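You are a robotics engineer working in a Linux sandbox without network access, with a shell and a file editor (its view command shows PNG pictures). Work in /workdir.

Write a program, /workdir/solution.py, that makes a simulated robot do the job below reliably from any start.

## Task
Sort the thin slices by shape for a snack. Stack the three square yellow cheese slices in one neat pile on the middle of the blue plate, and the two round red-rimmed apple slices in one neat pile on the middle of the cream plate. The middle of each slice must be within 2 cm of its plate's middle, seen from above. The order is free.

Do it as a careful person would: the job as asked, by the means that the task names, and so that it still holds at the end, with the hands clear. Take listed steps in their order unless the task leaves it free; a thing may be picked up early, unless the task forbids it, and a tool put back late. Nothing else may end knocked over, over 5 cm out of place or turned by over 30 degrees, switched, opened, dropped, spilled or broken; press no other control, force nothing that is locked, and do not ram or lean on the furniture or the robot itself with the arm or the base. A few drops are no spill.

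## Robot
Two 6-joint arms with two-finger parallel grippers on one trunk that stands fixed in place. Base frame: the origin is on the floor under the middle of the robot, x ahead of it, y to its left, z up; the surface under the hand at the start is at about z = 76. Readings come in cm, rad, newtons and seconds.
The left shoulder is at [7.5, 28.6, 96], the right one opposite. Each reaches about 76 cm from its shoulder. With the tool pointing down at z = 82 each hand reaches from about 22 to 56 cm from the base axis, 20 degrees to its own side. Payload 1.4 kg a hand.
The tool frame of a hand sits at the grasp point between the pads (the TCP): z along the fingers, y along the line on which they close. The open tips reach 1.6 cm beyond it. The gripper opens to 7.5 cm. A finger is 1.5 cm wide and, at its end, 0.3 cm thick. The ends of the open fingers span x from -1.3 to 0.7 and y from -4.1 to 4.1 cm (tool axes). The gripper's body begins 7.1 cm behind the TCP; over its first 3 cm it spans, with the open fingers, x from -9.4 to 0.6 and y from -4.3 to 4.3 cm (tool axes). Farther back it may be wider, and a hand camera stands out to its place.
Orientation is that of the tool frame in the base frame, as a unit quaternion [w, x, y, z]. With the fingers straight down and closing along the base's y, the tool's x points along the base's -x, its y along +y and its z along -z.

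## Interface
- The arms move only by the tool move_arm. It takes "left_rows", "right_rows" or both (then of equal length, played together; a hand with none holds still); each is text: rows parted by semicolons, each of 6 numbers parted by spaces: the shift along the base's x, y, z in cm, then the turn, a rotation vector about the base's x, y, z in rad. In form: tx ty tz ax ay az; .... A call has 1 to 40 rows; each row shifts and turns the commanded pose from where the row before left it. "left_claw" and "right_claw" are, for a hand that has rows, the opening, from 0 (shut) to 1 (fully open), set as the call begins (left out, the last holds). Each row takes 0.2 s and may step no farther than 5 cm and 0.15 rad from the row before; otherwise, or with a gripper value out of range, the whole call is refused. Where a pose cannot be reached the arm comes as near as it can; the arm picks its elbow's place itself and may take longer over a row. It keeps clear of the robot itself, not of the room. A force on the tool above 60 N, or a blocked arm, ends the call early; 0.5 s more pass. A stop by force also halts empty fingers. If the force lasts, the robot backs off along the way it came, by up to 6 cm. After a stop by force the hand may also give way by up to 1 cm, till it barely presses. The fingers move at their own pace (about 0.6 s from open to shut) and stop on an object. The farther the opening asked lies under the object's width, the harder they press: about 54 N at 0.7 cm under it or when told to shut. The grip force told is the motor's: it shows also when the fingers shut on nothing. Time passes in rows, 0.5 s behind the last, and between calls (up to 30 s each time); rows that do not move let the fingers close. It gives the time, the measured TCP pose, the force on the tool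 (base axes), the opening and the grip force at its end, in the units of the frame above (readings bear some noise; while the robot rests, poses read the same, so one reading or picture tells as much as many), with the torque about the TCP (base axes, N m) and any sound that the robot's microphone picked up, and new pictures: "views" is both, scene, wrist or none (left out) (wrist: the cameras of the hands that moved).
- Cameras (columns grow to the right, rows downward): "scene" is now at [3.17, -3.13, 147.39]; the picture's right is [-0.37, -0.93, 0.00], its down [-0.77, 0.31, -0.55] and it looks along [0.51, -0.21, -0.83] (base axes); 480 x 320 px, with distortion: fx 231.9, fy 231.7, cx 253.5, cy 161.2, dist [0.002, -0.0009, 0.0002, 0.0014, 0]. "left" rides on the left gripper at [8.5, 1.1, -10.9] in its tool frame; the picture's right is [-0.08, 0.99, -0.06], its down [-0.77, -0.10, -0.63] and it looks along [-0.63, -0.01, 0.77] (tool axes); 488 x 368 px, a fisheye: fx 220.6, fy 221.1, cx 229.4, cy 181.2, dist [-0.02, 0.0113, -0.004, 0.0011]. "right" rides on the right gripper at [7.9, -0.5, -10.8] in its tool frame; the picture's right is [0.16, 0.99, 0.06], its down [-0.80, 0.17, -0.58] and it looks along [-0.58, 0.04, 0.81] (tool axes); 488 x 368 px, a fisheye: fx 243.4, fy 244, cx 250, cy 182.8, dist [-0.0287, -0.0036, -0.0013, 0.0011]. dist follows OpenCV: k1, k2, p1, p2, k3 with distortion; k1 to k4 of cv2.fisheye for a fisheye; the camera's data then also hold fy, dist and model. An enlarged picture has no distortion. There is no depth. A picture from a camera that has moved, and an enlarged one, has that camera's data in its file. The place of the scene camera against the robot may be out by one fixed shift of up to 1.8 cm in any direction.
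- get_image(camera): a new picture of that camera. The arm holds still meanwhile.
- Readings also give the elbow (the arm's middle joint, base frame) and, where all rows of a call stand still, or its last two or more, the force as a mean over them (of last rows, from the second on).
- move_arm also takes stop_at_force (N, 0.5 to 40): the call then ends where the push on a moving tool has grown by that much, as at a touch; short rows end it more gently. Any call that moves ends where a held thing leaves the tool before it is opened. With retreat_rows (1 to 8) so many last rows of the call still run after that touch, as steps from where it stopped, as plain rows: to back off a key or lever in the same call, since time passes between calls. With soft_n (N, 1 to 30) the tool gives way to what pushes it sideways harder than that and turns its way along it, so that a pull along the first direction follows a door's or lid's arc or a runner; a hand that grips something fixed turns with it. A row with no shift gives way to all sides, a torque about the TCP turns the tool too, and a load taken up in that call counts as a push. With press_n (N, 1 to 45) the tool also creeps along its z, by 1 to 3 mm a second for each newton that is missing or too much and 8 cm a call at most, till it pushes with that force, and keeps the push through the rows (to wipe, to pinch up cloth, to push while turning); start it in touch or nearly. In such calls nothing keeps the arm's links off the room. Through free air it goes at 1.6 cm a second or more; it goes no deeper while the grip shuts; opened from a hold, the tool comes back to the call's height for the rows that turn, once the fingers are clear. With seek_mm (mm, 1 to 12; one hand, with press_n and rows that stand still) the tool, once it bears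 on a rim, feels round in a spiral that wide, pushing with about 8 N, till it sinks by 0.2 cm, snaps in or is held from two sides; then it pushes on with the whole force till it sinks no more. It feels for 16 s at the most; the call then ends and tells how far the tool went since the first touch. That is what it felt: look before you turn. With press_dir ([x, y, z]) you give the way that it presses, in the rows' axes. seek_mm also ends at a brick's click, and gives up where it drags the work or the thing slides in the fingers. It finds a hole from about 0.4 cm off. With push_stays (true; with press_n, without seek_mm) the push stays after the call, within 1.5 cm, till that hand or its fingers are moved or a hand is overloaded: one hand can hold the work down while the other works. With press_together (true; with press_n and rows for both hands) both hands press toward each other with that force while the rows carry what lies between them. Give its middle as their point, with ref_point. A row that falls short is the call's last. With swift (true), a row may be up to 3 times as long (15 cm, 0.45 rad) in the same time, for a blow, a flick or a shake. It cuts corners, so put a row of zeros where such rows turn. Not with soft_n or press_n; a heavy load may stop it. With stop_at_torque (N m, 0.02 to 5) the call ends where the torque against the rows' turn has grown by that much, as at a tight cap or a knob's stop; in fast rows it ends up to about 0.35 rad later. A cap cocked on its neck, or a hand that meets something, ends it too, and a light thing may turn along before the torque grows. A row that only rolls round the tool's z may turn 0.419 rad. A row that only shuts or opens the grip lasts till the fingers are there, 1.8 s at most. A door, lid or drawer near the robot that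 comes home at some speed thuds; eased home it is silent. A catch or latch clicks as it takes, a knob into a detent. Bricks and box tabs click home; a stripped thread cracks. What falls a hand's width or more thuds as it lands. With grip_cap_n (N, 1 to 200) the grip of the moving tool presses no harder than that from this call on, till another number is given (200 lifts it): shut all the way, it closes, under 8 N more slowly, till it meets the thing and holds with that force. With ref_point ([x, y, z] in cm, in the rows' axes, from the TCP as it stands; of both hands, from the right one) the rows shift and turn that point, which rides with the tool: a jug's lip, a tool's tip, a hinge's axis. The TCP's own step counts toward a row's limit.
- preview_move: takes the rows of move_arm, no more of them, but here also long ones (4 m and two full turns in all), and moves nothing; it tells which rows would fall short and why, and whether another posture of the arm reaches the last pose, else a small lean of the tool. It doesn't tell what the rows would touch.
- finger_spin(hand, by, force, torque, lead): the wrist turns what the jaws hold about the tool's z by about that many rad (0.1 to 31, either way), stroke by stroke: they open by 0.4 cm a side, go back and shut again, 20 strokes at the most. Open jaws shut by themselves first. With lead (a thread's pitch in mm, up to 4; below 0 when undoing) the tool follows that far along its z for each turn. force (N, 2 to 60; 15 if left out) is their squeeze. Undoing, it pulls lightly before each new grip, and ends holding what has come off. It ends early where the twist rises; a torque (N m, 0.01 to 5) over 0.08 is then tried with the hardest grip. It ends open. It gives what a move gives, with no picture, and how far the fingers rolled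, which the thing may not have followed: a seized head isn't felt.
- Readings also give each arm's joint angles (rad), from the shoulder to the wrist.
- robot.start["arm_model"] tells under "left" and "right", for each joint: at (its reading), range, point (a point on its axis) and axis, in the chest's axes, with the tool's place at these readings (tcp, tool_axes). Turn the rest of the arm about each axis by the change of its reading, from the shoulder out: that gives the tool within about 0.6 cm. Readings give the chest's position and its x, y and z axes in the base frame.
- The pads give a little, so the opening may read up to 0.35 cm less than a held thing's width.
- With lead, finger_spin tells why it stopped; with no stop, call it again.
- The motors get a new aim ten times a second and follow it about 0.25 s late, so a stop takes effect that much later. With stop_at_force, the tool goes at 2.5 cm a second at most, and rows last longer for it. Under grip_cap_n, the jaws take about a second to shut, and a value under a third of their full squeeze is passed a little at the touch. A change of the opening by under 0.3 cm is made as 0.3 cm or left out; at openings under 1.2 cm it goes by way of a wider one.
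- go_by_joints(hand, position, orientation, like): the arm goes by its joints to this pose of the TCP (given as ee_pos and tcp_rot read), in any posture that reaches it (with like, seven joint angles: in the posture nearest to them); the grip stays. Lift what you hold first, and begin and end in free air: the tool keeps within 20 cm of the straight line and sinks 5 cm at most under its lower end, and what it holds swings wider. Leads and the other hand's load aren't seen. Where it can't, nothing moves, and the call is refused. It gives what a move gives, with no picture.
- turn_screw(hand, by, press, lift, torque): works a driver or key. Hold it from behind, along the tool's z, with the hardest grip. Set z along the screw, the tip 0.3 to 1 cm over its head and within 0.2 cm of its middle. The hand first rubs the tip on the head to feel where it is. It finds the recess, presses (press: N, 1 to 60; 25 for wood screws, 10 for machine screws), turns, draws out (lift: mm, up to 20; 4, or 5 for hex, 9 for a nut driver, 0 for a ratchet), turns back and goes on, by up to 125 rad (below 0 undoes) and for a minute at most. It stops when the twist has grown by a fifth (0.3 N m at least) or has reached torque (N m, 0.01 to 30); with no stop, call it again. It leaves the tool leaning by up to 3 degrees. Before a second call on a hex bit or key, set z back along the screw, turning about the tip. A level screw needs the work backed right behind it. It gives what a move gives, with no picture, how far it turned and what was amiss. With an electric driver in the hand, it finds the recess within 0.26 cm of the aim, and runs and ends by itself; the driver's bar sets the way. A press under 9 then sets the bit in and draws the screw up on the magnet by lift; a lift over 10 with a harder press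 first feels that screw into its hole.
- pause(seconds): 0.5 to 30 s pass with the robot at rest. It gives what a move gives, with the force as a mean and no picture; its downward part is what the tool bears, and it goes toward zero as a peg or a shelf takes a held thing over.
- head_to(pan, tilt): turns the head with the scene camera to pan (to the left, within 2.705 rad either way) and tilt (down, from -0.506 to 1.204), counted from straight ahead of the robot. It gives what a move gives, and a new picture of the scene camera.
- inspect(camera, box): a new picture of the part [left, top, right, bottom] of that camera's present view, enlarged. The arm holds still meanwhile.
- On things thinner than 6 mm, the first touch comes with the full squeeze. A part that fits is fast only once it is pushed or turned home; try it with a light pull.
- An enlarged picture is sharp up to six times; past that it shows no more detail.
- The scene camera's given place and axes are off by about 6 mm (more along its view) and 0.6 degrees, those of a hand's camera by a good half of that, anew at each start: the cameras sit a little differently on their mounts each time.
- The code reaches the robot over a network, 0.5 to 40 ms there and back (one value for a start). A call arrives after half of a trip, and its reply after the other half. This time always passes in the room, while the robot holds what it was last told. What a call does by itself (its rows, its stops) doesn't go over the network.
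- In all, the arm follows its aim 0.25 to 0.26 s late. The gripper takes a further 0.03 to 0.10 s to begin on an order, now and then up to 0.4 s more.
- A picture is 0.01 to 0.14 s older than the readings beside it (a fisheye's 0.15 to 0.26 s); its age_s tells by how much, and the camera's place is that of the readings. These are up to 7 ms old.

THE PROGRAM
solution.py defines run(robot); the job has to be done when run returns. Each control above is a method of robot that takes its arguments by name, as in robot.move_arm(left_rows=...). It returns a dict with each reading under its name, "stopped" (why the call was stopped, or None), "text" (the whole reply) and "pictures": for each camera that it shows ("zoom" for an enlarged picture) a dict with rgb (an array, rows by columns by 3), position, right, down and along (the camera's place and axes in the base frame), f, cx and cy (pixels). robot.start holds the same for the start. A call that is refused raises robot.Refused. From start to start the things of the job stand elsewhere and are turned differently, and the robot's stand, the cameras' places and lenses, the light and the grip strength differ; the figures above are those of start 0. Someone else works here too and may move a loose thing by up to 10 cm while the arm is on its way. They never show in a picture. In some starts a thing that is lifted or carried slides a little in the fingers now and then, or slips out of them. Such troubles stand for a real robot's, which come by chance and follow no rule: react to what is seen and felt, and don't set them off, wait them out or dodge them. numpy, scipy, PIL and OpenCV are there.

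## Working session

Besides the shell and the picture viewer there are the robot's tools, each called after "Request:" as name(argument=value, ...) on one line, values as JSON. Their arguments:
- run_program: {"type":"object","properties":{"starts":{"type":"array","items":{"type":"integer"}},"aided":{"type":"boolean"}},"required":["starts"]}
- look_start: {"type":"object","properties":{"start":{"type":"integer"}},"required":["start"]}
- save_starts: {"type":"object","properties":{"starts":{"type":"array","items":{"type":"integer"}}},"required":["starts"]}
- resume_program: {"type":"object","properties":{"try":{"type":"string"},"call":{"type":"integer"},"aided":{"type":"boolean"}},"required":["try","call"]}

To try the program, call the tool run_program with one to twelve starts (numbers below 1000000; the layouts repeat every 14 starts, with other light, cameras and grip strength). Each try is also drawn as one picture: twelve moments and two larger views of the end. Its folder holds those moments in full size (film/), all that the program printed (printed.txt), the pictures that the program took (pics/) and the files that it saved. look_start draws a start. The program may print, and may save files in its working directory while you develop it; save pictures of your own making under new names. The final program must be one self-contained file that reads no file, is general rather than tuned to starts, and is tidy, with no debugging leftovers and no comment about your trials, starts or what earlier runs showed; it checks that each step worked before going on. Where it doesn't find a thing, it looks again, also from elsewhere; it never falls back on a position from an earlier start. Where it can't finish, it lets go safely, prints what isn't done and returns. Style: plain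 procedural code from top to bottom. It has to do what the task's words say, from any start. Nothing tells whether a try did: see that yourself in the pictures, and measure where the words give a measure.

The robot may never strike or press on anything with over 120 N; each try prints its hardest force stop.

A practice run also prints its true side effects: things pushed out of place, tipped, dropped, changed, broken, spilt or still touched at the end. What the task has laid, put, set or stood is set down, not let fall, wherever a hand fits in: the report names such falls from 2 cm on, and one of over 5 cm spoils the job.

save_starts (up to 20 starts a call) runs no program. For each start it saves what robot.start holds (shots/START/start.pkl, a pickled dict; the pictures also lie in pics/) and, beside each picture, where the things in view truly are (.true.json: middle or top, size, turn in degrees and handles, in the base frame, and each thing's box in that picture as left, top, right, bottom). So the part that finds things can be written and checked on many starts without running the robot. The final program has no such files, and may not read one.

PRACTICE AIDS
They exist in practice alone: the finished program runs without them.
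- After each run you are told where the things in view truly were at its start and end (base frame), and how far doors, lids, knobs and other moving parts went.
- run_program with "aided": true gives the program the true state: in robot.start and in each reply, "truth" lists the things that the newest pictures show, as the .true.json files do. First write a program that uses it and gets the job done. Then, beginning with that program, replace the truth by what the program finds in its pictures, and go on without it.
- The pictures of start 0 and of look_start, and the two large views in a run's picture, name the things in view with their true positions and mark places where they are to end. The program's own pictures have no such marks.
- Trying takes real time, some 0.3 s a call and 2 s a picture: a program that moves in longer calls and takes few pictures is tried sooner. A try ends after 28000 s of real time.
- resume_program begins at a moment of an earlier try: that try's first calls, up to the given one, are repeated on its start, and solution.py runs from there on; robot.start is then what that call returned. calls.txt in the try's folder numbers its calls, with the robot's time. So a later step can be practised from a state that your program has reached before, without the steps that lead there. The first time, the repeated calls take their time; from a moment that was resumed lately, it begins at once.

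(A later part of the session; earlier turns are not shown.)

```bash
cd /workdir && wc -l src/*.py && cat src/a_head.py src/b_vision.py
```

```text
   64 src/a_head.py
  332 src/b_vision.py
  166 src/c_arm.py
  104 src/d_look.py
  190 src/e_plan.py
  285 src/f_job.py
 1141 total
"""Stack the cheese slices on the blue plate and the apple slices on the cream plate.

The head camera tells roughly where everything lies. The hand cameras, calibrated against
their own fingertips, then measure each slice and plate relative to the hand.

Lengths are in cm, in the base's axes but with the table at z = 0. The pose of a slice or
plate is that of the middle of its top face or rim.
"""
import cv2
import numpy as np
from scipy.ndimage import gaussian_filter1d, maximum_filter, uniform_filter1d
from scipy.spatial.transform import Rotation

UP = np.array([0.0, 0.0, 1.0])
TABLE_GUESS = 76.0

SLICES = {"cheese": 3, "apple": 2}
PLATE_FOR = {"cheese": "blue", "apple": "cream"}
CHEESE_HALF = np.array([2.88, 2.58])
APPLE_RADIUS = 3.2
FLESH_RADIUS = 2.935
PLATE_RADIUS = 9.485
PLATE_FLOOR = 0.45
PLATE_PROFILE = [5.2, 6.9, PLATE_RADIUS], [PLATE_FLOOR, 1.7, 2.15]
HEIGHT = {"cheese": 0.8, "apple": 0.9, "blue": 1.83, "cream": 1.83}
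PILE_TOP = 2.8
# Mixes of red, green and blue in which each kind stands out from what is around it.
CHANNEL = {"cheese": [0.5, 0.9, -0.6], "apple": [-0.3, 1.2, 0.1],
           "blue": [-1.0, 0.0, 1.0], "cream": [0.2, 0.4, 0.4]}
FAR = 28.0
FLAT = 0.09

# The gripper in tool axes, a finger's y counted from its pad outward: the finger's outline
# as the hand's camera sees it, and the corners of the parts that hide the table from it.
OPEN = 7.5
FINGER = np.array([[0.68, 1.36, -2.67], [0.68, 0.745, -1.19], [0.68, 0.26, 1.53],
                   [0.68, 0.0, 1.53], [-0.61, 0.0, 1.53], [-2.64, 0.0, -1.27]])
FINGER_ROOT = np.array([[0.68, 0.75, -1.2], [-2.64, 0.0, -1.27], [0.68, 0.0, -1.2], [0.68, 2.8, -5.6],
                        [-6.5, 0.0, -6.5], [0.68, 0.0, -7.5], [0.68, 2.8, -7.5]])
PALM = np.array([[x, y, z] for x in (0.6, -9.4) for y in (-5, 5) for z in (-6.8, -12)])
TIPS = np.array([[0.68, 0.0, 1.67], [-0.61, 0.0, 1.67]])
LENS = np.array([8.5, 0.0, -10.9])
# The top front edge (x, z) of the robot's deck in the base frame, and the parts to keep off it.
DECK = np.array([16.4, 86.0])
BULK = np.array([LENS, LENS + [0, 0, 3], [0.6, 4.3, -7.1], [0.6, -4.3, -7.1], [-9.4, 4.3, -7.1], [-9.4, -4.3, -7.1]])

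SIDE = {"left": 1, "right": -1}
JOINTS = [0, 1, 3, 4, 5, 6]
# How far each joint's aim has to lead it before it moves, and the error that is let stand.
PLAY = np.array([0.001, 0.009, 0.004, 0.002, 0.002, 0.001])
DEAD = np.array([0.0015, 0.0015, 0.0015, 0.002, 0.003, 0.005])

HEAD_VIEWS = [(0.0, 1.1), (0.45, 1.05), (-0.45, 1.05), (0.1, 0.85)]
HAND_VIEWS = [(26, 12), (26, -12), (34, 28), (34, -28), (46, 12), (46, -12)]
MIDDLE = np.array([34.0, 0.0, 0.0])
HOVER = 7.0
CARRY = 4.2
TIP_GAP = 0.2
PUT_GAP = 0.15
GRIP_N = {"cheese": 5, "apple": 2}
TOUCH_N = 5.5
TIDY = 1.2
PILE_RADIUS = 4.5
MOST_MOVES = 24


# ---------------------------------------------------------------- geometry

def turn(vector):
    return cv2.Rodrigues(np.asarray(vector, float))[0]


def turn_vector(matrix):
    return Rotation.from_matrix(matrix).as_rotvec()


def yaw_of(rot):
    return np.arctan2(rot[1, 0], rot[0, 0])


def tilt_between(a, b):
    return np.arccos(np.clip(a[:, 2] @ b[:, 2], -1, 1))


def apart(a, b):
    """Distance seen from above."""
    return np.hypot(a[0] - b[0], a[1] - b[1])


def along_chain(corners, counts):
    """Evenly spread points on a chain of corners, and the chain's direction at each."""
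    points, tangents = [], []
    for a, b, n in zip(corners[:-1], corners[1:], counts):
        points.append(a + (b - a) * ((np.arange(n) + 0.5) / n)[:, None])
        tangents.append(np.tile((b - a) / np.linalg.norm(b - a), (n, 1)))
    return np.vstack(points), np.vstack(tangents)


def outline(kind):
    """Points and directions round a thing's top, anticlockwise, in its own frame."""
    if kind == "cheese":
        signs = np.array([[1, 1], [-1, 1], [-1, -1], [1, -1], [1, 1]])
        return along_chain(np.c_[signs * CHEESE_HALF, np.zeros(5)], [16] * 4)
    radius, n = (FLESH_RADIUS, 64) if kind == "apple" else (PLATE_RADIUS, 128)
    a = np.arange(n) * 2 * np.pi / n
    return radius * np.c_[np.cos(a), np.sin(a), 0 * a], np.c_[-np.sin(a), np.cos(a), 0 * a]


def finger_outline(width):
    corners = FINGER + [0, width / 2, 0]
    points, tangents = along_chain(corners, [6, 14, 3, 6, 14])
    return np.vstack([points, points * [1, -1, 1]]), np.vstack([tangents, tangents * [-1, 1, -1]])


# ---------------------------------------------------------------- seeing

def camera_of(picture):
    u, _, vt = np.linalg.svd(np.array([picture["right"], picture["down"], picture["along"]], float).T)
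    cam = dict(picture, axes=u @ vt, position=np.array(picture["position"], float))
    cam["image"] = cv2.GaussianBlur(picture["rgb"].astype(np.float32), (0, 0), 0.6)
    cam["blocked"] = np.zeros(picture["rgb"].shape[:2], np.float32)
    return cam


def project(cam, points):
    x, y, z = np.moveaxis((points - cam["position"]) @ cam["axes"], -1, 0)
    k = cam.get("dist")
    if cam.get("model") == "fisheye":
        r = np.hypot(x, y) + 1e-9
        t = np.arctan2(r, z)
        scale = t * np.polyval([k[3], k[2], k[1], k[0], 1], t * t) / r
        a, b = x * scale, y * scale
    else:
        a, b = x / np.maximum(z, 0.1), y / np.maximum(z, 0.1)
        if k is not None:
            r2 = np.minimum(a * a + b * b, 3.0)
            scale = np.polyval([k[4], k[1], k[0], 1], r2)
            a, b = (a * scale + 2 * k[2] * a * b + k[3] * (r2 + 2 * a * a),
                    b * scale + 2 * k[3] * a * b + k[2] * (r2 + 2 * b * b))
    return np.stack([cam["f"] * a + cam["cx"], cam.get("fy", cam["f"]) * b + cam["cy"]], -1)


def sample(image, pixels):
    pixels = pixels.astype(np.float32).reshape(len(pixels), -1, 2)
    return cv2.remap(image, pixels, None, cv2.INTER_LINEAR, borderMode=cv2.BORDER_REPLICATE)


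def in_view(cam, pixels):
    rows, columns = cam["blocked"].shape
    inside = np.all((pixels > 3) & (pixels < [columns - 4, rows - 4]), axis=-1)
    if cam.get("model") == "fisheye":
        inside &= np.hypot(pixels[..., 0] - cam["cx"], pixels[..., 1] - cam["cy"]) < 0.93 * cam["f"]
    return inside & (sample(cam["blocked"], pixels).reshape(inside.shape) == 0)


def block(cam, points):
    """Mark the part of the picture that a body with these corners hides."""
    hull = cv2.convexHull(np.round(project(cam, points)).astype(np.int32))
    cv2.fillConvexPoly(cam["blocked"], hull, 1.0)
    cv2.polylines(cam["blocked"], [hull], True, 1.0, 7)


def pixels_and_normals(cam, points, tangents):
    pixels = project(cam, points)
    ahead = project(cam, points + 0.01 * tangents) - pixels
    ahead /= np.linalg.norm(ahead, axis=1)[:, None] + 1e-12
    return pixels, np.c_[-ahead[:, 1], ahead[:, 0]]


def find_edges(cam, pixels, normals, reach, inner):
    """How far out along each normal the picture's edge lies, and how strong it is.

    inner tells for each whether the innermost or the outermost edge is meant; None, the strongest.
    """
    steps = np.arange(-reach - 2, reach + 2.01, 0.25)
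    colours = sample(cam["image"], pixels[:, None] + steps[:, None] * normals[:, None])
    slope = 4 * gaussian_filter1d(uniform_filter1d(colours, 3, axis=0), 2.0, axis=1, order=1)
    strength = np.linalg.norm(slope, axis=2)
    peaks = (strength >= np.roll(strength, 1, 1)) & (strength > np.roll(strength, -1, 1))
    strength = (strength * peaks)[:, 8:-8]
    steps = steps[8:-8]
    if inner is None:
        best = np.argmax(strength * np.exp(-0.5 * (steps / reach) ** 2), axis=1)
    else:
        clear = strength >= np.maximum(4.0, np.where(inner, 0.22, 0.35) * strength.max(1))[:, None]
        best = np.where(inner, np.argmax(clear, axis=1), -1 - np.argmax(clear[:, ::-1], axis=1))
    return steps[best], strength[np.arange(len(best)), best]


def fit_outline(cam, model, pos, rot, spread, reaches, inner=None):
    """Move a rigid outline onto the picture's edges.

    spread tells how far it may shift (x, y, z) and turn (about x, y, z) from the given pose;
    reaches, how far from the outline an edge is sought in each round.
    """
    first_pos, first_rot = pos, rot
    prior = np.diag(1 / np.square(spread))
    for reach in reaches:
        per_cm = cam["f"] / np.linalg.norm(pos - cam["position"])
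        pixels, normals = pixels_and_normals(cam, pos + model[0] @ rot.T, model[1] @ rot.T)
        offsets, strength = find_edges(cam, pixels, normals, max(2.0, reach * per_cm), inner)
        edges = pixels + offsets[:, None] * normals
        visible = in_view(cam, pixels)
        usable = visible & (strength > 2.5)
        slack = max(0.7, 0.06 * per_cm)
        for width in (3, 2, 1):
            arms = model[0] @ rot.T
            pixels = project(cam, pos + arms)
            misses = np.sum((edges - pixels) * normals, axis=1)
            by_shift = np.stack([np.sum((project(cam, pos + arms + 0.01 * axis) - pixels) * normals, axis=1)
                                 for axis in np.eye(3)], axis=1) / 0.01
            jacobian = np.hstack([by_shift, np.cross(arms, by_shift)])
            scale = max(slack, width * reach * per_cm / 5)
            weights = usable / (1 + (misses / scale) ** 2) ** 2 / (3 * slack) ** 2
            strayed = np.r_[pos - first_pos, turn_vector(rot @ first_rot.T)]
            step = np.linalg.solve(jacobian.T * weights @ jacobian + prior,
                                   jacobian.T @ (weights * misses) - prior @ strayed)
            pos, rot = pos + step[:3], turn(step[3:]) @ rot
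    agreement = usable / (1 + (misses / slack) ** 2)
    return {"pos": pos, "rot": rot, "seen": visible.mean(),
            "support": np.sum(agreement > 0.3) / max(visible.sum(), 1),
            "merit": (agreement.sum() - strayed @ prior @ strayed) / max(visible.sum(), 1)}


def propose(cam, kind, centre, half, heights, level, count):
    """The likeliest poses of a kind in a square around centre, on planes at these heights."""
    cell = 0.5 if kind in ("blue", "cream") else 0.25
    points, tangents = outline(kind)
    size = int(np.linalg.norm(points, axis=1).max() / cell) + 2
    ticks = np.arange(-int(half / cell) - size, int(half / cell) + size + 1) * cell
    yaws = np.radians(np.arange(0, 180, 10) if kind == "cheese" else [0])
    found = []
    for height in heights:
        grid = centre + np.stack(np.broadcast_arrays(ticks[:, None], ticks, height), -1) @ level.T
        pixels = project(cam, grid)
        plane = np.log(sample(cam["image"], pixels) + 25) @ np.float32(CHANNEL[kind])
        plane = cv2.GaussianBlur(plane, (0, 0), 1.0)
        slopes = np.array(np.gradient(plane))
        slopes *= in_view(cam, pixels) / (np.hypot(*slopes) + 0.04)
        scores = []
        for yaw in yaws:
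            rot = turn(yaw * UP)
            cells = tuple((np.round(points @ rot.T / cell)[:, :2].astype(int) + size).T)
            inward = np.cross(UP, tangents @ rot.T)
            score = 0
            for axis in (0, 1):
                kernel = np.zeros((2 * size + 1,) * 2, np.float32)
                np.add.at(kernel, cells, inward[:, axis] / len(points))
                score = score + cv2.filter2D(slopes[axis], -1, kernel)
            scores.append(score[size:-size, size:-size])
        best = np.max(scores, axis=0)
        for i, j in np.argwhere((best == maximum_filter(best, size)) & (best > 0.1)):
            yaw = yaws[np.argmax([score[i, j] for score in scores])]
            found.append((best[i, j], grid[i + size, j + size], level @ turn(yaw * UP)))
    kept = []
    for _, pos, rot in sorted(found, key=lambda f: -f[0]):
        near = size * cell * 0.6 * cam["f"] / np.linalg.norm(pos - cam["position"])
        if all(np.linalg.norm(project(cam, pos) - project(cam, other)) > near * 0.6 for other, _ in kept):
            kept.append((pos, rot))
        if len(kept) == count:
            break
    return kept


def measure(cam, kind, pos, rot, tilt_spread, height_spread=2.0):
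    """Fit a thing's pose from a guess."""
    spread = [2.0, 2.0, height_spread, tilt_spread, tilt_spread, 0.3]
    points, tangents = outline(kind)
    side_shows = np.sum(((cam["position"] - pos) @ rot - points) * np.cross(tangents, UP), axis=1) > 2
    inner = side_shows | (kind == "apple") if kind in SLICES else None
    fit = fit_outline(cam, (points, tangents), pos, rot, spread, (0.55, 0.4, 0.25, 0.2, 0.15), inner)
    return dict(fit, kind=kind, range=np.linalg.norm(fit["pos"] - cam["position"]))


def looks_right(cam, thing):
    """Whether a fitted outline has the edges and the colours of its kind."""
    kind = thing["kind"]
    if thing["seen"] < 0.45 or thing["support"] < (0.73 if kind in SLICES else 0.6) + 0.45 * (1 - thing["seen"]):
        return False
    arms = outline(kind)[0] @ thing["rot"].T
    pixels = project(cam, thing["pos"] + arms[:, None] * np.c_[[0.5, 0.75, 0.85, 1.0, 1.04, 1.08, 1.15]])
    rings = np.log(sample(cam["image"], pixels) + 10)[in_view(cam, pixels).all(axis=1)]
    if len(rings) < 16:
        return False
    inside = np.median(rings[:, 2], axis=0)
    contrast = inside - np.median(rings[:, 6], axis=0)
    yellow = (inside[0] + inside[1]) / 2 - inside[2]
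    if kind not in SLICES:
        blue = contrast[2] - contrast[0] - 2 * yellow
        return blue > 0.55 if kind == "blue" else blue < 0.35 and contrast[1] > max(0.08, 1 - thing["support"])
    red_rim = np.median((rings[:, 3:6, 0] - rings[:, 3:6, 1]).max(axis=1)) - (inside[0] - inside[1])
    even = np.percentile(np.ptp(rings[:, :2] - inside, axis=2), 70) < 0.2
    if kind == "apple":
        return even and yellow > 0 and red_rim > max(0.06, 0.2 - yellow)
    return even and yellow > 0.28 and np.abs(contrast).max() > 0.1


def find(cam, centre, half, expected, tilt_spread):
    """The plates and slices in a square round centre, on a table that is about at z = 0."""
    above = cam["position"][2]
    fits = []
    for kind in HEIGHT:
        lowest = 1.06 * (above - HEIGHT[kind])
        highest = max(3.0, 0.96 * (above - (PILE_TOP if kind in SLICES else HEIGHT[kind])))
        heights = above - lowest / 1.08 ** np.arange(np.clip(np.log(lowest / highest) / 0.077 + 1, 1, 8))
        guesses = [(thing["pos"], thing["rot"]) for thing in expected
                   if thing["kind"] == kind and in_view(cam, project(cam, thing["pos"][None]))[0]]
        guesses += propose(cam, kind, centre * [1, 1, 0], half, heights, np.eye(3), 6 if kind in SLICES else 3)
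        if kind == "cheese":
            guesses += [(pos, rot @ turn(np.pi / 2 * UP)) for pos, rot in guesses]
        fits += [measure(cam, kind, pos, rot, tilt_spread) for pos, rot in guesses]
    things = []
    for thing in sorted(fits, key=lambda fit: -fit["merit"] - 0.1 * any(unmoved(fit, old) for old in expected)):
        upright = thing["rot"][2, 2] > (0.8 if thing["kind"] in SLICES else 0.96)
        on_table = abs(thing["pos"][2] - 1.5) < 2.5 + 0.12 * thing["range"]
        if upright and on_table and looks_right(cam, thing) and not any(twins(cam, thing, t) for t in things):
            things.append(thing)
    return things


def unmoved(fit, old):
    """Whether a fit bears out what a near look has measured before."""
    return (fit["kind"] == old["kind"] and old.get("range", 0) < FAR and old.get("seen", 1) > 0.8
            and np.linalg.norm(fit["pos"] - old["pos"]) < 1.2 and abs(fit["rot"][:, 0] @ old["rot"][:, 0]) > 0.95)


def twins(cam, thing, other):
    """Whether two fits in one picture stand for the same thing."""
    if thing["kind"] not in SLICES or other["kind"] not in SLICES:
        return thing["kind"] == other["kind"]
    gap = np.linalg.norm(project(cam, thing["pos"]) - project(cam, other["pos"]))
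    return gap < 1.6 * cam["f"] / thing["range"]


def plate_under(thing, things):
    """The plate that a slice lies on or leans on, if any."""
    for other in things:
        if other["kind"] not in SLICES and apart(thing["pos"], other["pos"]) < PLATE_RADIUS + 1.5:
            return other
    return None


def level(cam, things, known, pivot, tilt_spread, lift_spread):
    """Turn about pivot and lift the camera and its things till they rest on z = 0.

    Returns that turn and that lift.
    """
    rows, misses, spreads = list(np.eye(3)), [0, 0, 0], [tilt_spread, tilt_spread, lift_spread]
    for thing in things:
        if thing["kind"] in SLICES and (thing["seen"] < 0.8 or plate_under(thing, things + known)):
            continue
        x, y, _ = thing["pos"] - pivot
        rows += [[y, -x, 1], [0, 1, 0], [-1, 0, 0]]
        misses += [HEIGHT[thing["kind"]] - thing["pos"][2], -thing["rot"][0, 2], -thing["rot"][1, 2]]
        doubt = (1.0 if thing["kind"] in SLICES else 0.5) / (thing["seen"] * thing["support"]) ** 2
        spreads += [0.05 + 0.012 * doubt * (cam["position"][2] + 0.3 * thing["range"])]
        spreads += [0.0013 * doubt * thing["range"]] * 2
    rows, misses = np.array(rows) / np.c_[spreads], np.array(misses) / spreads
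    weights = np.ones(len(rows))
    for _ in range(8):
        best = np.linalg.solve(rows.T * weights @ rows, rows.T @ (weights * misses))
        weights[3:] = 1 / (1 + ((rows @ best - misses)[3:] / 1.5) ** 2)
    tilt, lift = turn([best[0], best[1], 0]), best[2] * UP
    cam["position"], cam["axes"] = pivot + lift + tilt @ (cam["position"] - pivot), tilt @ cam["axes"]
    for thing in things:
        thing["pos"], thing["rot"] = pivot + lift + tilt @ (thing["pos"] - pivot), tilt @ thing["rot"]
    return tilt, lift


def lay_flat(cam, things, known):
    """Take out small tilts, and the heights of far things, which one picture tells poorly."""
    for thing in things:
        far = thing["range"] > FAR or (thing["kind"] in SLICES and thing["seen"] < 0.8)
        if far or thing["kind"] not in SLICES or thing["rot"][2, 2] > np.cos(FLAT):
            thing["rot"] = turn(yaw_of(thing["rot"]) * UP)
        if far:
            piled = thing["kind"] in SLICES and plate_under(thing, things + known)
            height = 2.0 if piled else HEIGHT[thing["kind"]]
            ray = thing["pos"] - cam["position"]
            thing["pos"] = thing["pos"] + ray * (height - thing["pos"][2]) / ray[2]


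def merge(cam, things, known):
    """The things just seen, and those known before that this picture says nothing against."""
    kept = []
    for old in known:
        same = [thing for thing in things if thing["kind"] == old["kind"]]
        if old["kind"] in SLICES:
            shown = in_view(cam, project(cam, old["pos"] + outline(old["kind"])[0] @ old["rot"].T)).mean()
            missed = shown > 0.8 and np.linalg.norm(old["pos"] - cam["position"]) < 22
            gone = missed or any(apart(old["pos"], thing["pos"]) < 4.5 for thing in same)
        else:
            gone = bool(same)
        if not gone:
            kept.append(dict(old, fresh=False))
    return [dict(thing, fresh=True) for thing in things] + kept
```

```bash
cd /workdir && cat src/c_arm.py src/d_look.py
```

```text
# ---------------------------------------------------------------- the arms

def new_arm(robot, hand):
    """An arm's state. offset and skew lead from its readings to where the tool truly is."""
    arm = {"robot": robot, "hand": hand, "model": robot.start["arm_model"][hand],
           "chest": np.array(robot.start["chest position"], float),
           "offset": -TABLE_GUESS * UP, "skew": np.eye(3), "looked_from": None, "camera_shifts": [],
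           "camera": None, "held": None, "failed": []}
    read(arm, robot.start)
    arm["aim"] = arm["read"]
    return arm


def read(arm, reply):
    hand = arm["hand"]
    w, x, y, z = reply[hand + "_tcp_rot"]
    arm["read"] = np.array(reply[hand + "_ee_pos"], float), Rotation.from_quat([x, y, z, w]).as_matrix()
    arm["joints"] = np.array(reply[hand + "_joint angles"], float)[JOINTS]
    arm["width"], arm["push"] = reply[hand + "_width"], reply[hand + "_ft_force"][2]


def tool_pose(arm):
    return arm["read"][0] + arm["offset"], arm["skew"] @ arm["read"][1]


def as_read(arm, pose):
    return pose[0] - arm["offset"], arm["skew"].T @ pose[1]


def jacobian_of(arm):
    model = arm["model"]
    rot, shift, axes, points = np.eye(3), arm["chest"], [], []
    for j, angle in zip(JOINTS, arm["joints"]):
        axes.append(rot @ model["axis"][j])
        points.append(rot @ model["point"][j] + shift)
        rot = turn(axes[-1] * (angle - model["at"][j])) @ rot
        shift = points[-1] - rot @ model["point"][j]
    return np.vstack([np.cross(axes, arm["read"][0] - np.array(points)).T, np.array(axes).T])


def difference(pose, other):
    return np.r_[pose[0] - other[0], turn_vector(pose[1] @ other[1].T)]


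def shifted(pose, step):
    return pose[0] + step[:3], turn(step[3:]) @ pose[1]


def raised(pose, height):
    return pose[0] + height * UP, pose[1]


def tip_height(pose):
    return pose[0][2] + np.min(TIPS @ pose[1][2])


def between(first, last, shares):
    """Poses on the way from first to last; the heading never swings round by the back."""
    swing = (heading_of(last[1]) - heading_of(first[1])) * np.eye(6)[5]
    step = difference(shifted(last, -swing), first)
    return [shifted(shifted(first, share * step), share * swing) for share in shares]


def tool_axes(heading, pitch):
    """Fingers down, leaning by pitch toward heading, and closing level across it."""
    return turn(heading * UP) @ turn([0, np.pi - pitch, 0])


def heading_of(rot):
    return np.arctan2(-rot[0, 1], rot[1, 1])


def rows_through(arm, aims):
    rows = [difference(b, a) for a, b in zip([arm["aim"]] + aims, aims)]
    return {arm["hand"] + "_rows": "; ".join(" ".join(f"{v:.5f}" for v in row) for row in rows)}


def reachable(arm, poses):
    """Whether the arm can follow these poses, also if they turn out a little lower and nearer the trunk."""
    nearer = [(pos - 1.5 * pos * [1, 1, 0] / np.hypot(*pos[:2]) - 0.7 * UP, rot) for pos, rot in poses[::-1]]
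    reply = arm["robot"].preview_move(**rows_through(arm, [as_read(arm, pose) for pose in poses + nearer]))
    return "every row is in reach" in reply["text"]


def play_rows(arm, aims, **options):
    """Move the arm's aim through these poses; tells whether it went all the way."""
    reply = arm["robot"].move_arm(**rows_through(arm, aims), **options)
    before = arm["joints"]
    read(arm, reply)
    whole = not reply["stopped"] and "out of reach" not in reply["text"]
    aim, jacobian, moved = aims[-1] if whole else arm["read"], jacobian_of(arm), arm["joints"] - before
    # The aim itself can't be read, but the joints that moved rest about their play behind it.
    excess = np.linalg.solve(jacobian, difference(aim, arm["read"])) - PLAY * np.sign(moved)
    arm["aim"] = shifted(aim, -0.2 * jacobian @ (excess * (np.abs(moved) > 0.003)))
    return whole


def set_fingers(arm, opening, **options):
    """Open or shut the fingers, and wait till they have come to rest."""
    play_rows(arm, [arm["aim"]], **{arm["hand"] + "_claw": opening}, **options)
    for _ in range(6):
        before = arm["width"]
        play_rows(arm, [arm["aim"]])
        if abs(arm["width"] - before) < 0.04:
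            break


def glide(arm, pose, pace=3.5):
    """Go straight to a pose, easing in and out."""
    aim = as_read(arm, pose)
    step = 10 * difference(between(arm["aim"], aim, [0.1])[0], arm["aim"])
    n = int(np.ceil(1.6 * max(np.linalg.norm(step[:3]) / pace * 1.15, np.linalg.norm(step[3:]) / 0.14))) + 1
    aims = between(arm["aim"], aim, (1 - np.cos(np.pi * np.arange(1, n + 1) / n)) / 2)
    return all(play_rows(arm, aims[i:i + 40]) for i in range(0, n, 40))


def is_at(arm, pose, slack=1.0):
    """Whether the tool is at a pose; along its heading it may be off the most."""
    miss = difference(pose, tool_pose(arm))
    along = miss[:3] @ turn(heading_of(pose[1]) * UP)
    return np.all(np.abs(along) < slack * np.array([0.2, 0.12, 0.12])) and np.linalg.norm(miss[3:]) < slack * 0.02


def settle(arm, pose, slack=1.0):
    """Come to a pose in short, slow moves, each joint's aim leading it by what its friction takes.

    A touch from below just short of the pose ends it early.
    """
    goal = as_read(arm, pose)
    for _ in range(7):
        if is_at(arm, pose, slack):
            break
        jacobian = jacobian_of(arm)
        wanted = np.linalg.solve(jacobian, difference(goal, arm["read"]))
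        lead = np.linalg.solve(jacobian, difference(arm["aim"], arm["read"]))
        way = np.sign(wanted)
        lead = np.where(np.abs(wanted) > DEAD, 0.8 * wanted + way * np.clip(way * lead, PLAY, 0.03), lead)
        aim = shifted(goal, jacobian @ (lead - wanted))
        step = difference(aim, arm["aim"])
        n = int(min(40, 2 + max(np.linalg.norm(step[:3]) / 0.4, np.linalg.norm(step[3:]) / 0.03)))
        if not play_rows(arm, between(arm["aim"], aim, np.arange(1, n + 1) / n)):
            return False
        if arm["push"] > TOUCH_N and 0 < arm["read"][0][2] - goal[0][2] < 0.8:
            return play_rows(arm, [raised(arm["aim"], (arm["read"][0][2] - aim[0][2]) / 2)])
    return True


def rise(arm, height):
    """Take the fingertips straight up to this height, the first bit with care."""
    pose = tool_pose(arm)
    way = height - tip_height(pose)
    if way > 0.5:
        return settle(arm, raised(pose, min(way, 1.4)), 3.0) and glide(arm, raised(pose, way), 1.5)
    return True


def park(arm):
    """Take the hand up and aside, out of the head camera's view of the table."""
    side = SIDE[arm["hand"]]
    aside = np.array([25.0, 45.0 * side, 22.0]), tool_axes(0.3 * side, 0.0)
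    rise(arm, HOVER)
    if not glide(arm, aside):
        glide(arm, (np.array([38.0, 15.0 * side, 16.0]), tool_axes(-0.4 * side, 0.2)))
        glide(arm, aside)


# ---------------------------------------------------------------- looking

def survey(robot, arms, known, views):
    """Add what the head camera finds, zoomed in, from each of these pans and tilts."""
    for pan, tilt in views:
        wide = camera_of(robot.head_to(pan=pan, tilt=tilt)["pictures"]["scene"])
        half = wide["f"] * np.array([0.525, 0.35])
        box = np.round(np.r_[[wide["cx"], wide["cy"]] - half, [wide["cx"], wide["cy"]] + half])
        cam = camera_of(robot.inspect(camera="scene", box=box.astype(int).tolist())["pictures"]["zoom"])
        cam["position"] = cam["position"] - TABLE_GUESS * UP
        centre = cam["position"] - cam["axes"][:, 2] * cam["position"][2] / cam["axes"][2, 2]
        things = find(cam, centre, 42, [], 0.02)
        things = [thing for thing in things
                  if abs(thing["pos"][2] - 1.5) < 6 and thing["seen"] > (0.9 if thing["kind"] in SLICES else 0.7)]
        _, lift = level(cam, things, known, centre, 0.01, 2.0)
        lay_flat(cam, things, known)
        known = merge(cam, things, known)
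        for arm in arms:
            if arm["looked_from"] is None and len(things) > 2:
                arm["offset"] = lift - TABLE_GUESS * UP
    return known


def calibrate(arm, picture):
    """Note how far off the open fingers show from where the camera's data put them."""
    cam, (pos, rot) = camera_of(picture), arm["read"]
    model = finger_outline(arm["width"])
    points = pos + model[0] @ rot.T
    normals = pixels_and_normals(cam, points, model[1] @ rot.T)[1]
    shifts = np.mgrid[-1:1:21j, -1:1:21j, -2.1:2.1:15j].reshape(3, -1).T @ cam["axes"].T
    pixels = project(cam, points + shifts[:, None])
    edges = np.linalg.norm(sample(cam["image"], pixels + normals) - sample(cam["image"], pixels - normals), axis=2)
    shift = shifts[np.argmax(np.sqrt(edges).mean(axis=1))]
    fit = fit_outline(cam, model, pos + shift, rot, [1, 1, 1, 0.001, 0.001, 0.001], (0.2, 0.12, 0.1))
    if fit["support"] > 0.75:
        arm["camera_shifts"].append((fit["pos"] - pos) @ rot)


def hand_camera(arm, picture):
    """The hand's camera where it truly is, with the gripper masked out."""
    cam, (pos, rot) = camera_of(picture), tool_pose(arm)
    shift = np.median(arm["camera_shifts"] or [np.zeros(3)], axis=0)
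    cam["position"] = pos + arm["skew"] @ (cam["position"] - arm["read"][0]) - rot @ shift
    cam["axes"] = arm["skew"] @ cam["axes"]
    for part in (FINGER[1:], FINGER_ROOT):
        for side in (1, -1):
            block(cam, pos + ((part + [0, arm["width"] / 2, 0]) * [1, side, 1]) @ rot.T)
    block(cam, pos + PALM @ rot.T)
    return cam


def in_hand(pose, thing):
    """A thing's pose in the frame of a tool at this pose."""
    return {"kind": thing["kind"], "pos": (thing["pos"] - pose[0]) @ pose[1], "rot": pose[1].T @ thing["rot"]}


def in_world(pose, held):
    return {"kind": held["kind"], "pos": pose[0] + pose[1] @ held["pos"], "rot": pose[1] @ held["rot"]}


def track_held(arm, cam):
    """Follow the slice as it slides in the fingers, and mask it out of the picture.

    The grip squeezes it out of shape, so only a clear shift across the view, from one picture to another, counts.
    """
    pose, held = tool_pose(arm), arm["held"]
    kind, last = held["kind"], in_world(pose, held.get("shown", held))
    guesses = [(last["pos"], last["rot"])] + propose(cam, kind, last["pos"], 2.0, (-0.4, 0, 0.4), last["rot"], 2)
    fits = [measure(cam, kind, *guess, 0.15, 0.5) for guess in guesses]
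    fits = [fit for fit in fits if looks_right(cam, fit) and np.linalg.norm(fit["pos"] - last["pos"]) < 2.5
            and np.trace(fit["rot"].T @ last["rot"]) > 2.4]
    now = max(fits, key=lambda fit: fit["merit"], default=last)
    slide, ray = now["pos"] - last["pos"], last["pos"] - cam["position"]
    if fits and "shown" not in held:
        held["shown"] = in_hand(pose, now)
    elif np.linalg.norm(np.cross(slide, ray)) > 0.42 * np.linalg.norm(ray):
        held.update(pos=held["pos"] + slide @ pose[1], shown=in_hand(pose, now))
    top = 1.1 * outline(kind)[0]
    block(cam, now["pos"] + np.vstack([top, top - HEIGHT[kind] * UP]) @ now["rot"].T)


def look(arm, known):
    """Look with the hand's camera, correct where the tool is thought to be, and update the things."""
    reply = arm["robot"].move_arm(**rows_through(arm, [arm["aim"]]), views="wrist")
    read(arm, reply)
    picture = reply["pictures"][arm["hand"]]
    if arm["width"] > OPEN - 0.2 and len(arm["camera_shifts"]) < 5:
        calibrate(arm, picture)
    moved = np.linalg.norm(difference(arm["read"], arm["looked_from"]) * np.repeat([1, 20], 3)) \
        if arm["looked_from"] else np.inf
    for _ in range(2):
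        cam, pivot = hand_camera(arm, picture), tool_pose(arm)[0]
        if arm["held"]:
            track_held(arm, cam)
        things = find(cam, pivot, 22, known, 0.08)
        tilt, lift = level(cam, things, known, pivot, min(0.05, 0.015 + 0.003 * moved), min(2.0, 0.2 + 0.1 * moved))
        arm["skew"], arm["offset"] = tilt @ arm["skew"], arm["offset"] + lift
        if tilt[2, 2] > np.cos(0.035) and abs(lift[2]) < 0.6:
            break
    arm["camera"], arm["looked_from"] = cam, arm["read"] if things else arm["looked_from"]
    lay_flat(cam, things, known)
    return merge(cam, things, known)
```

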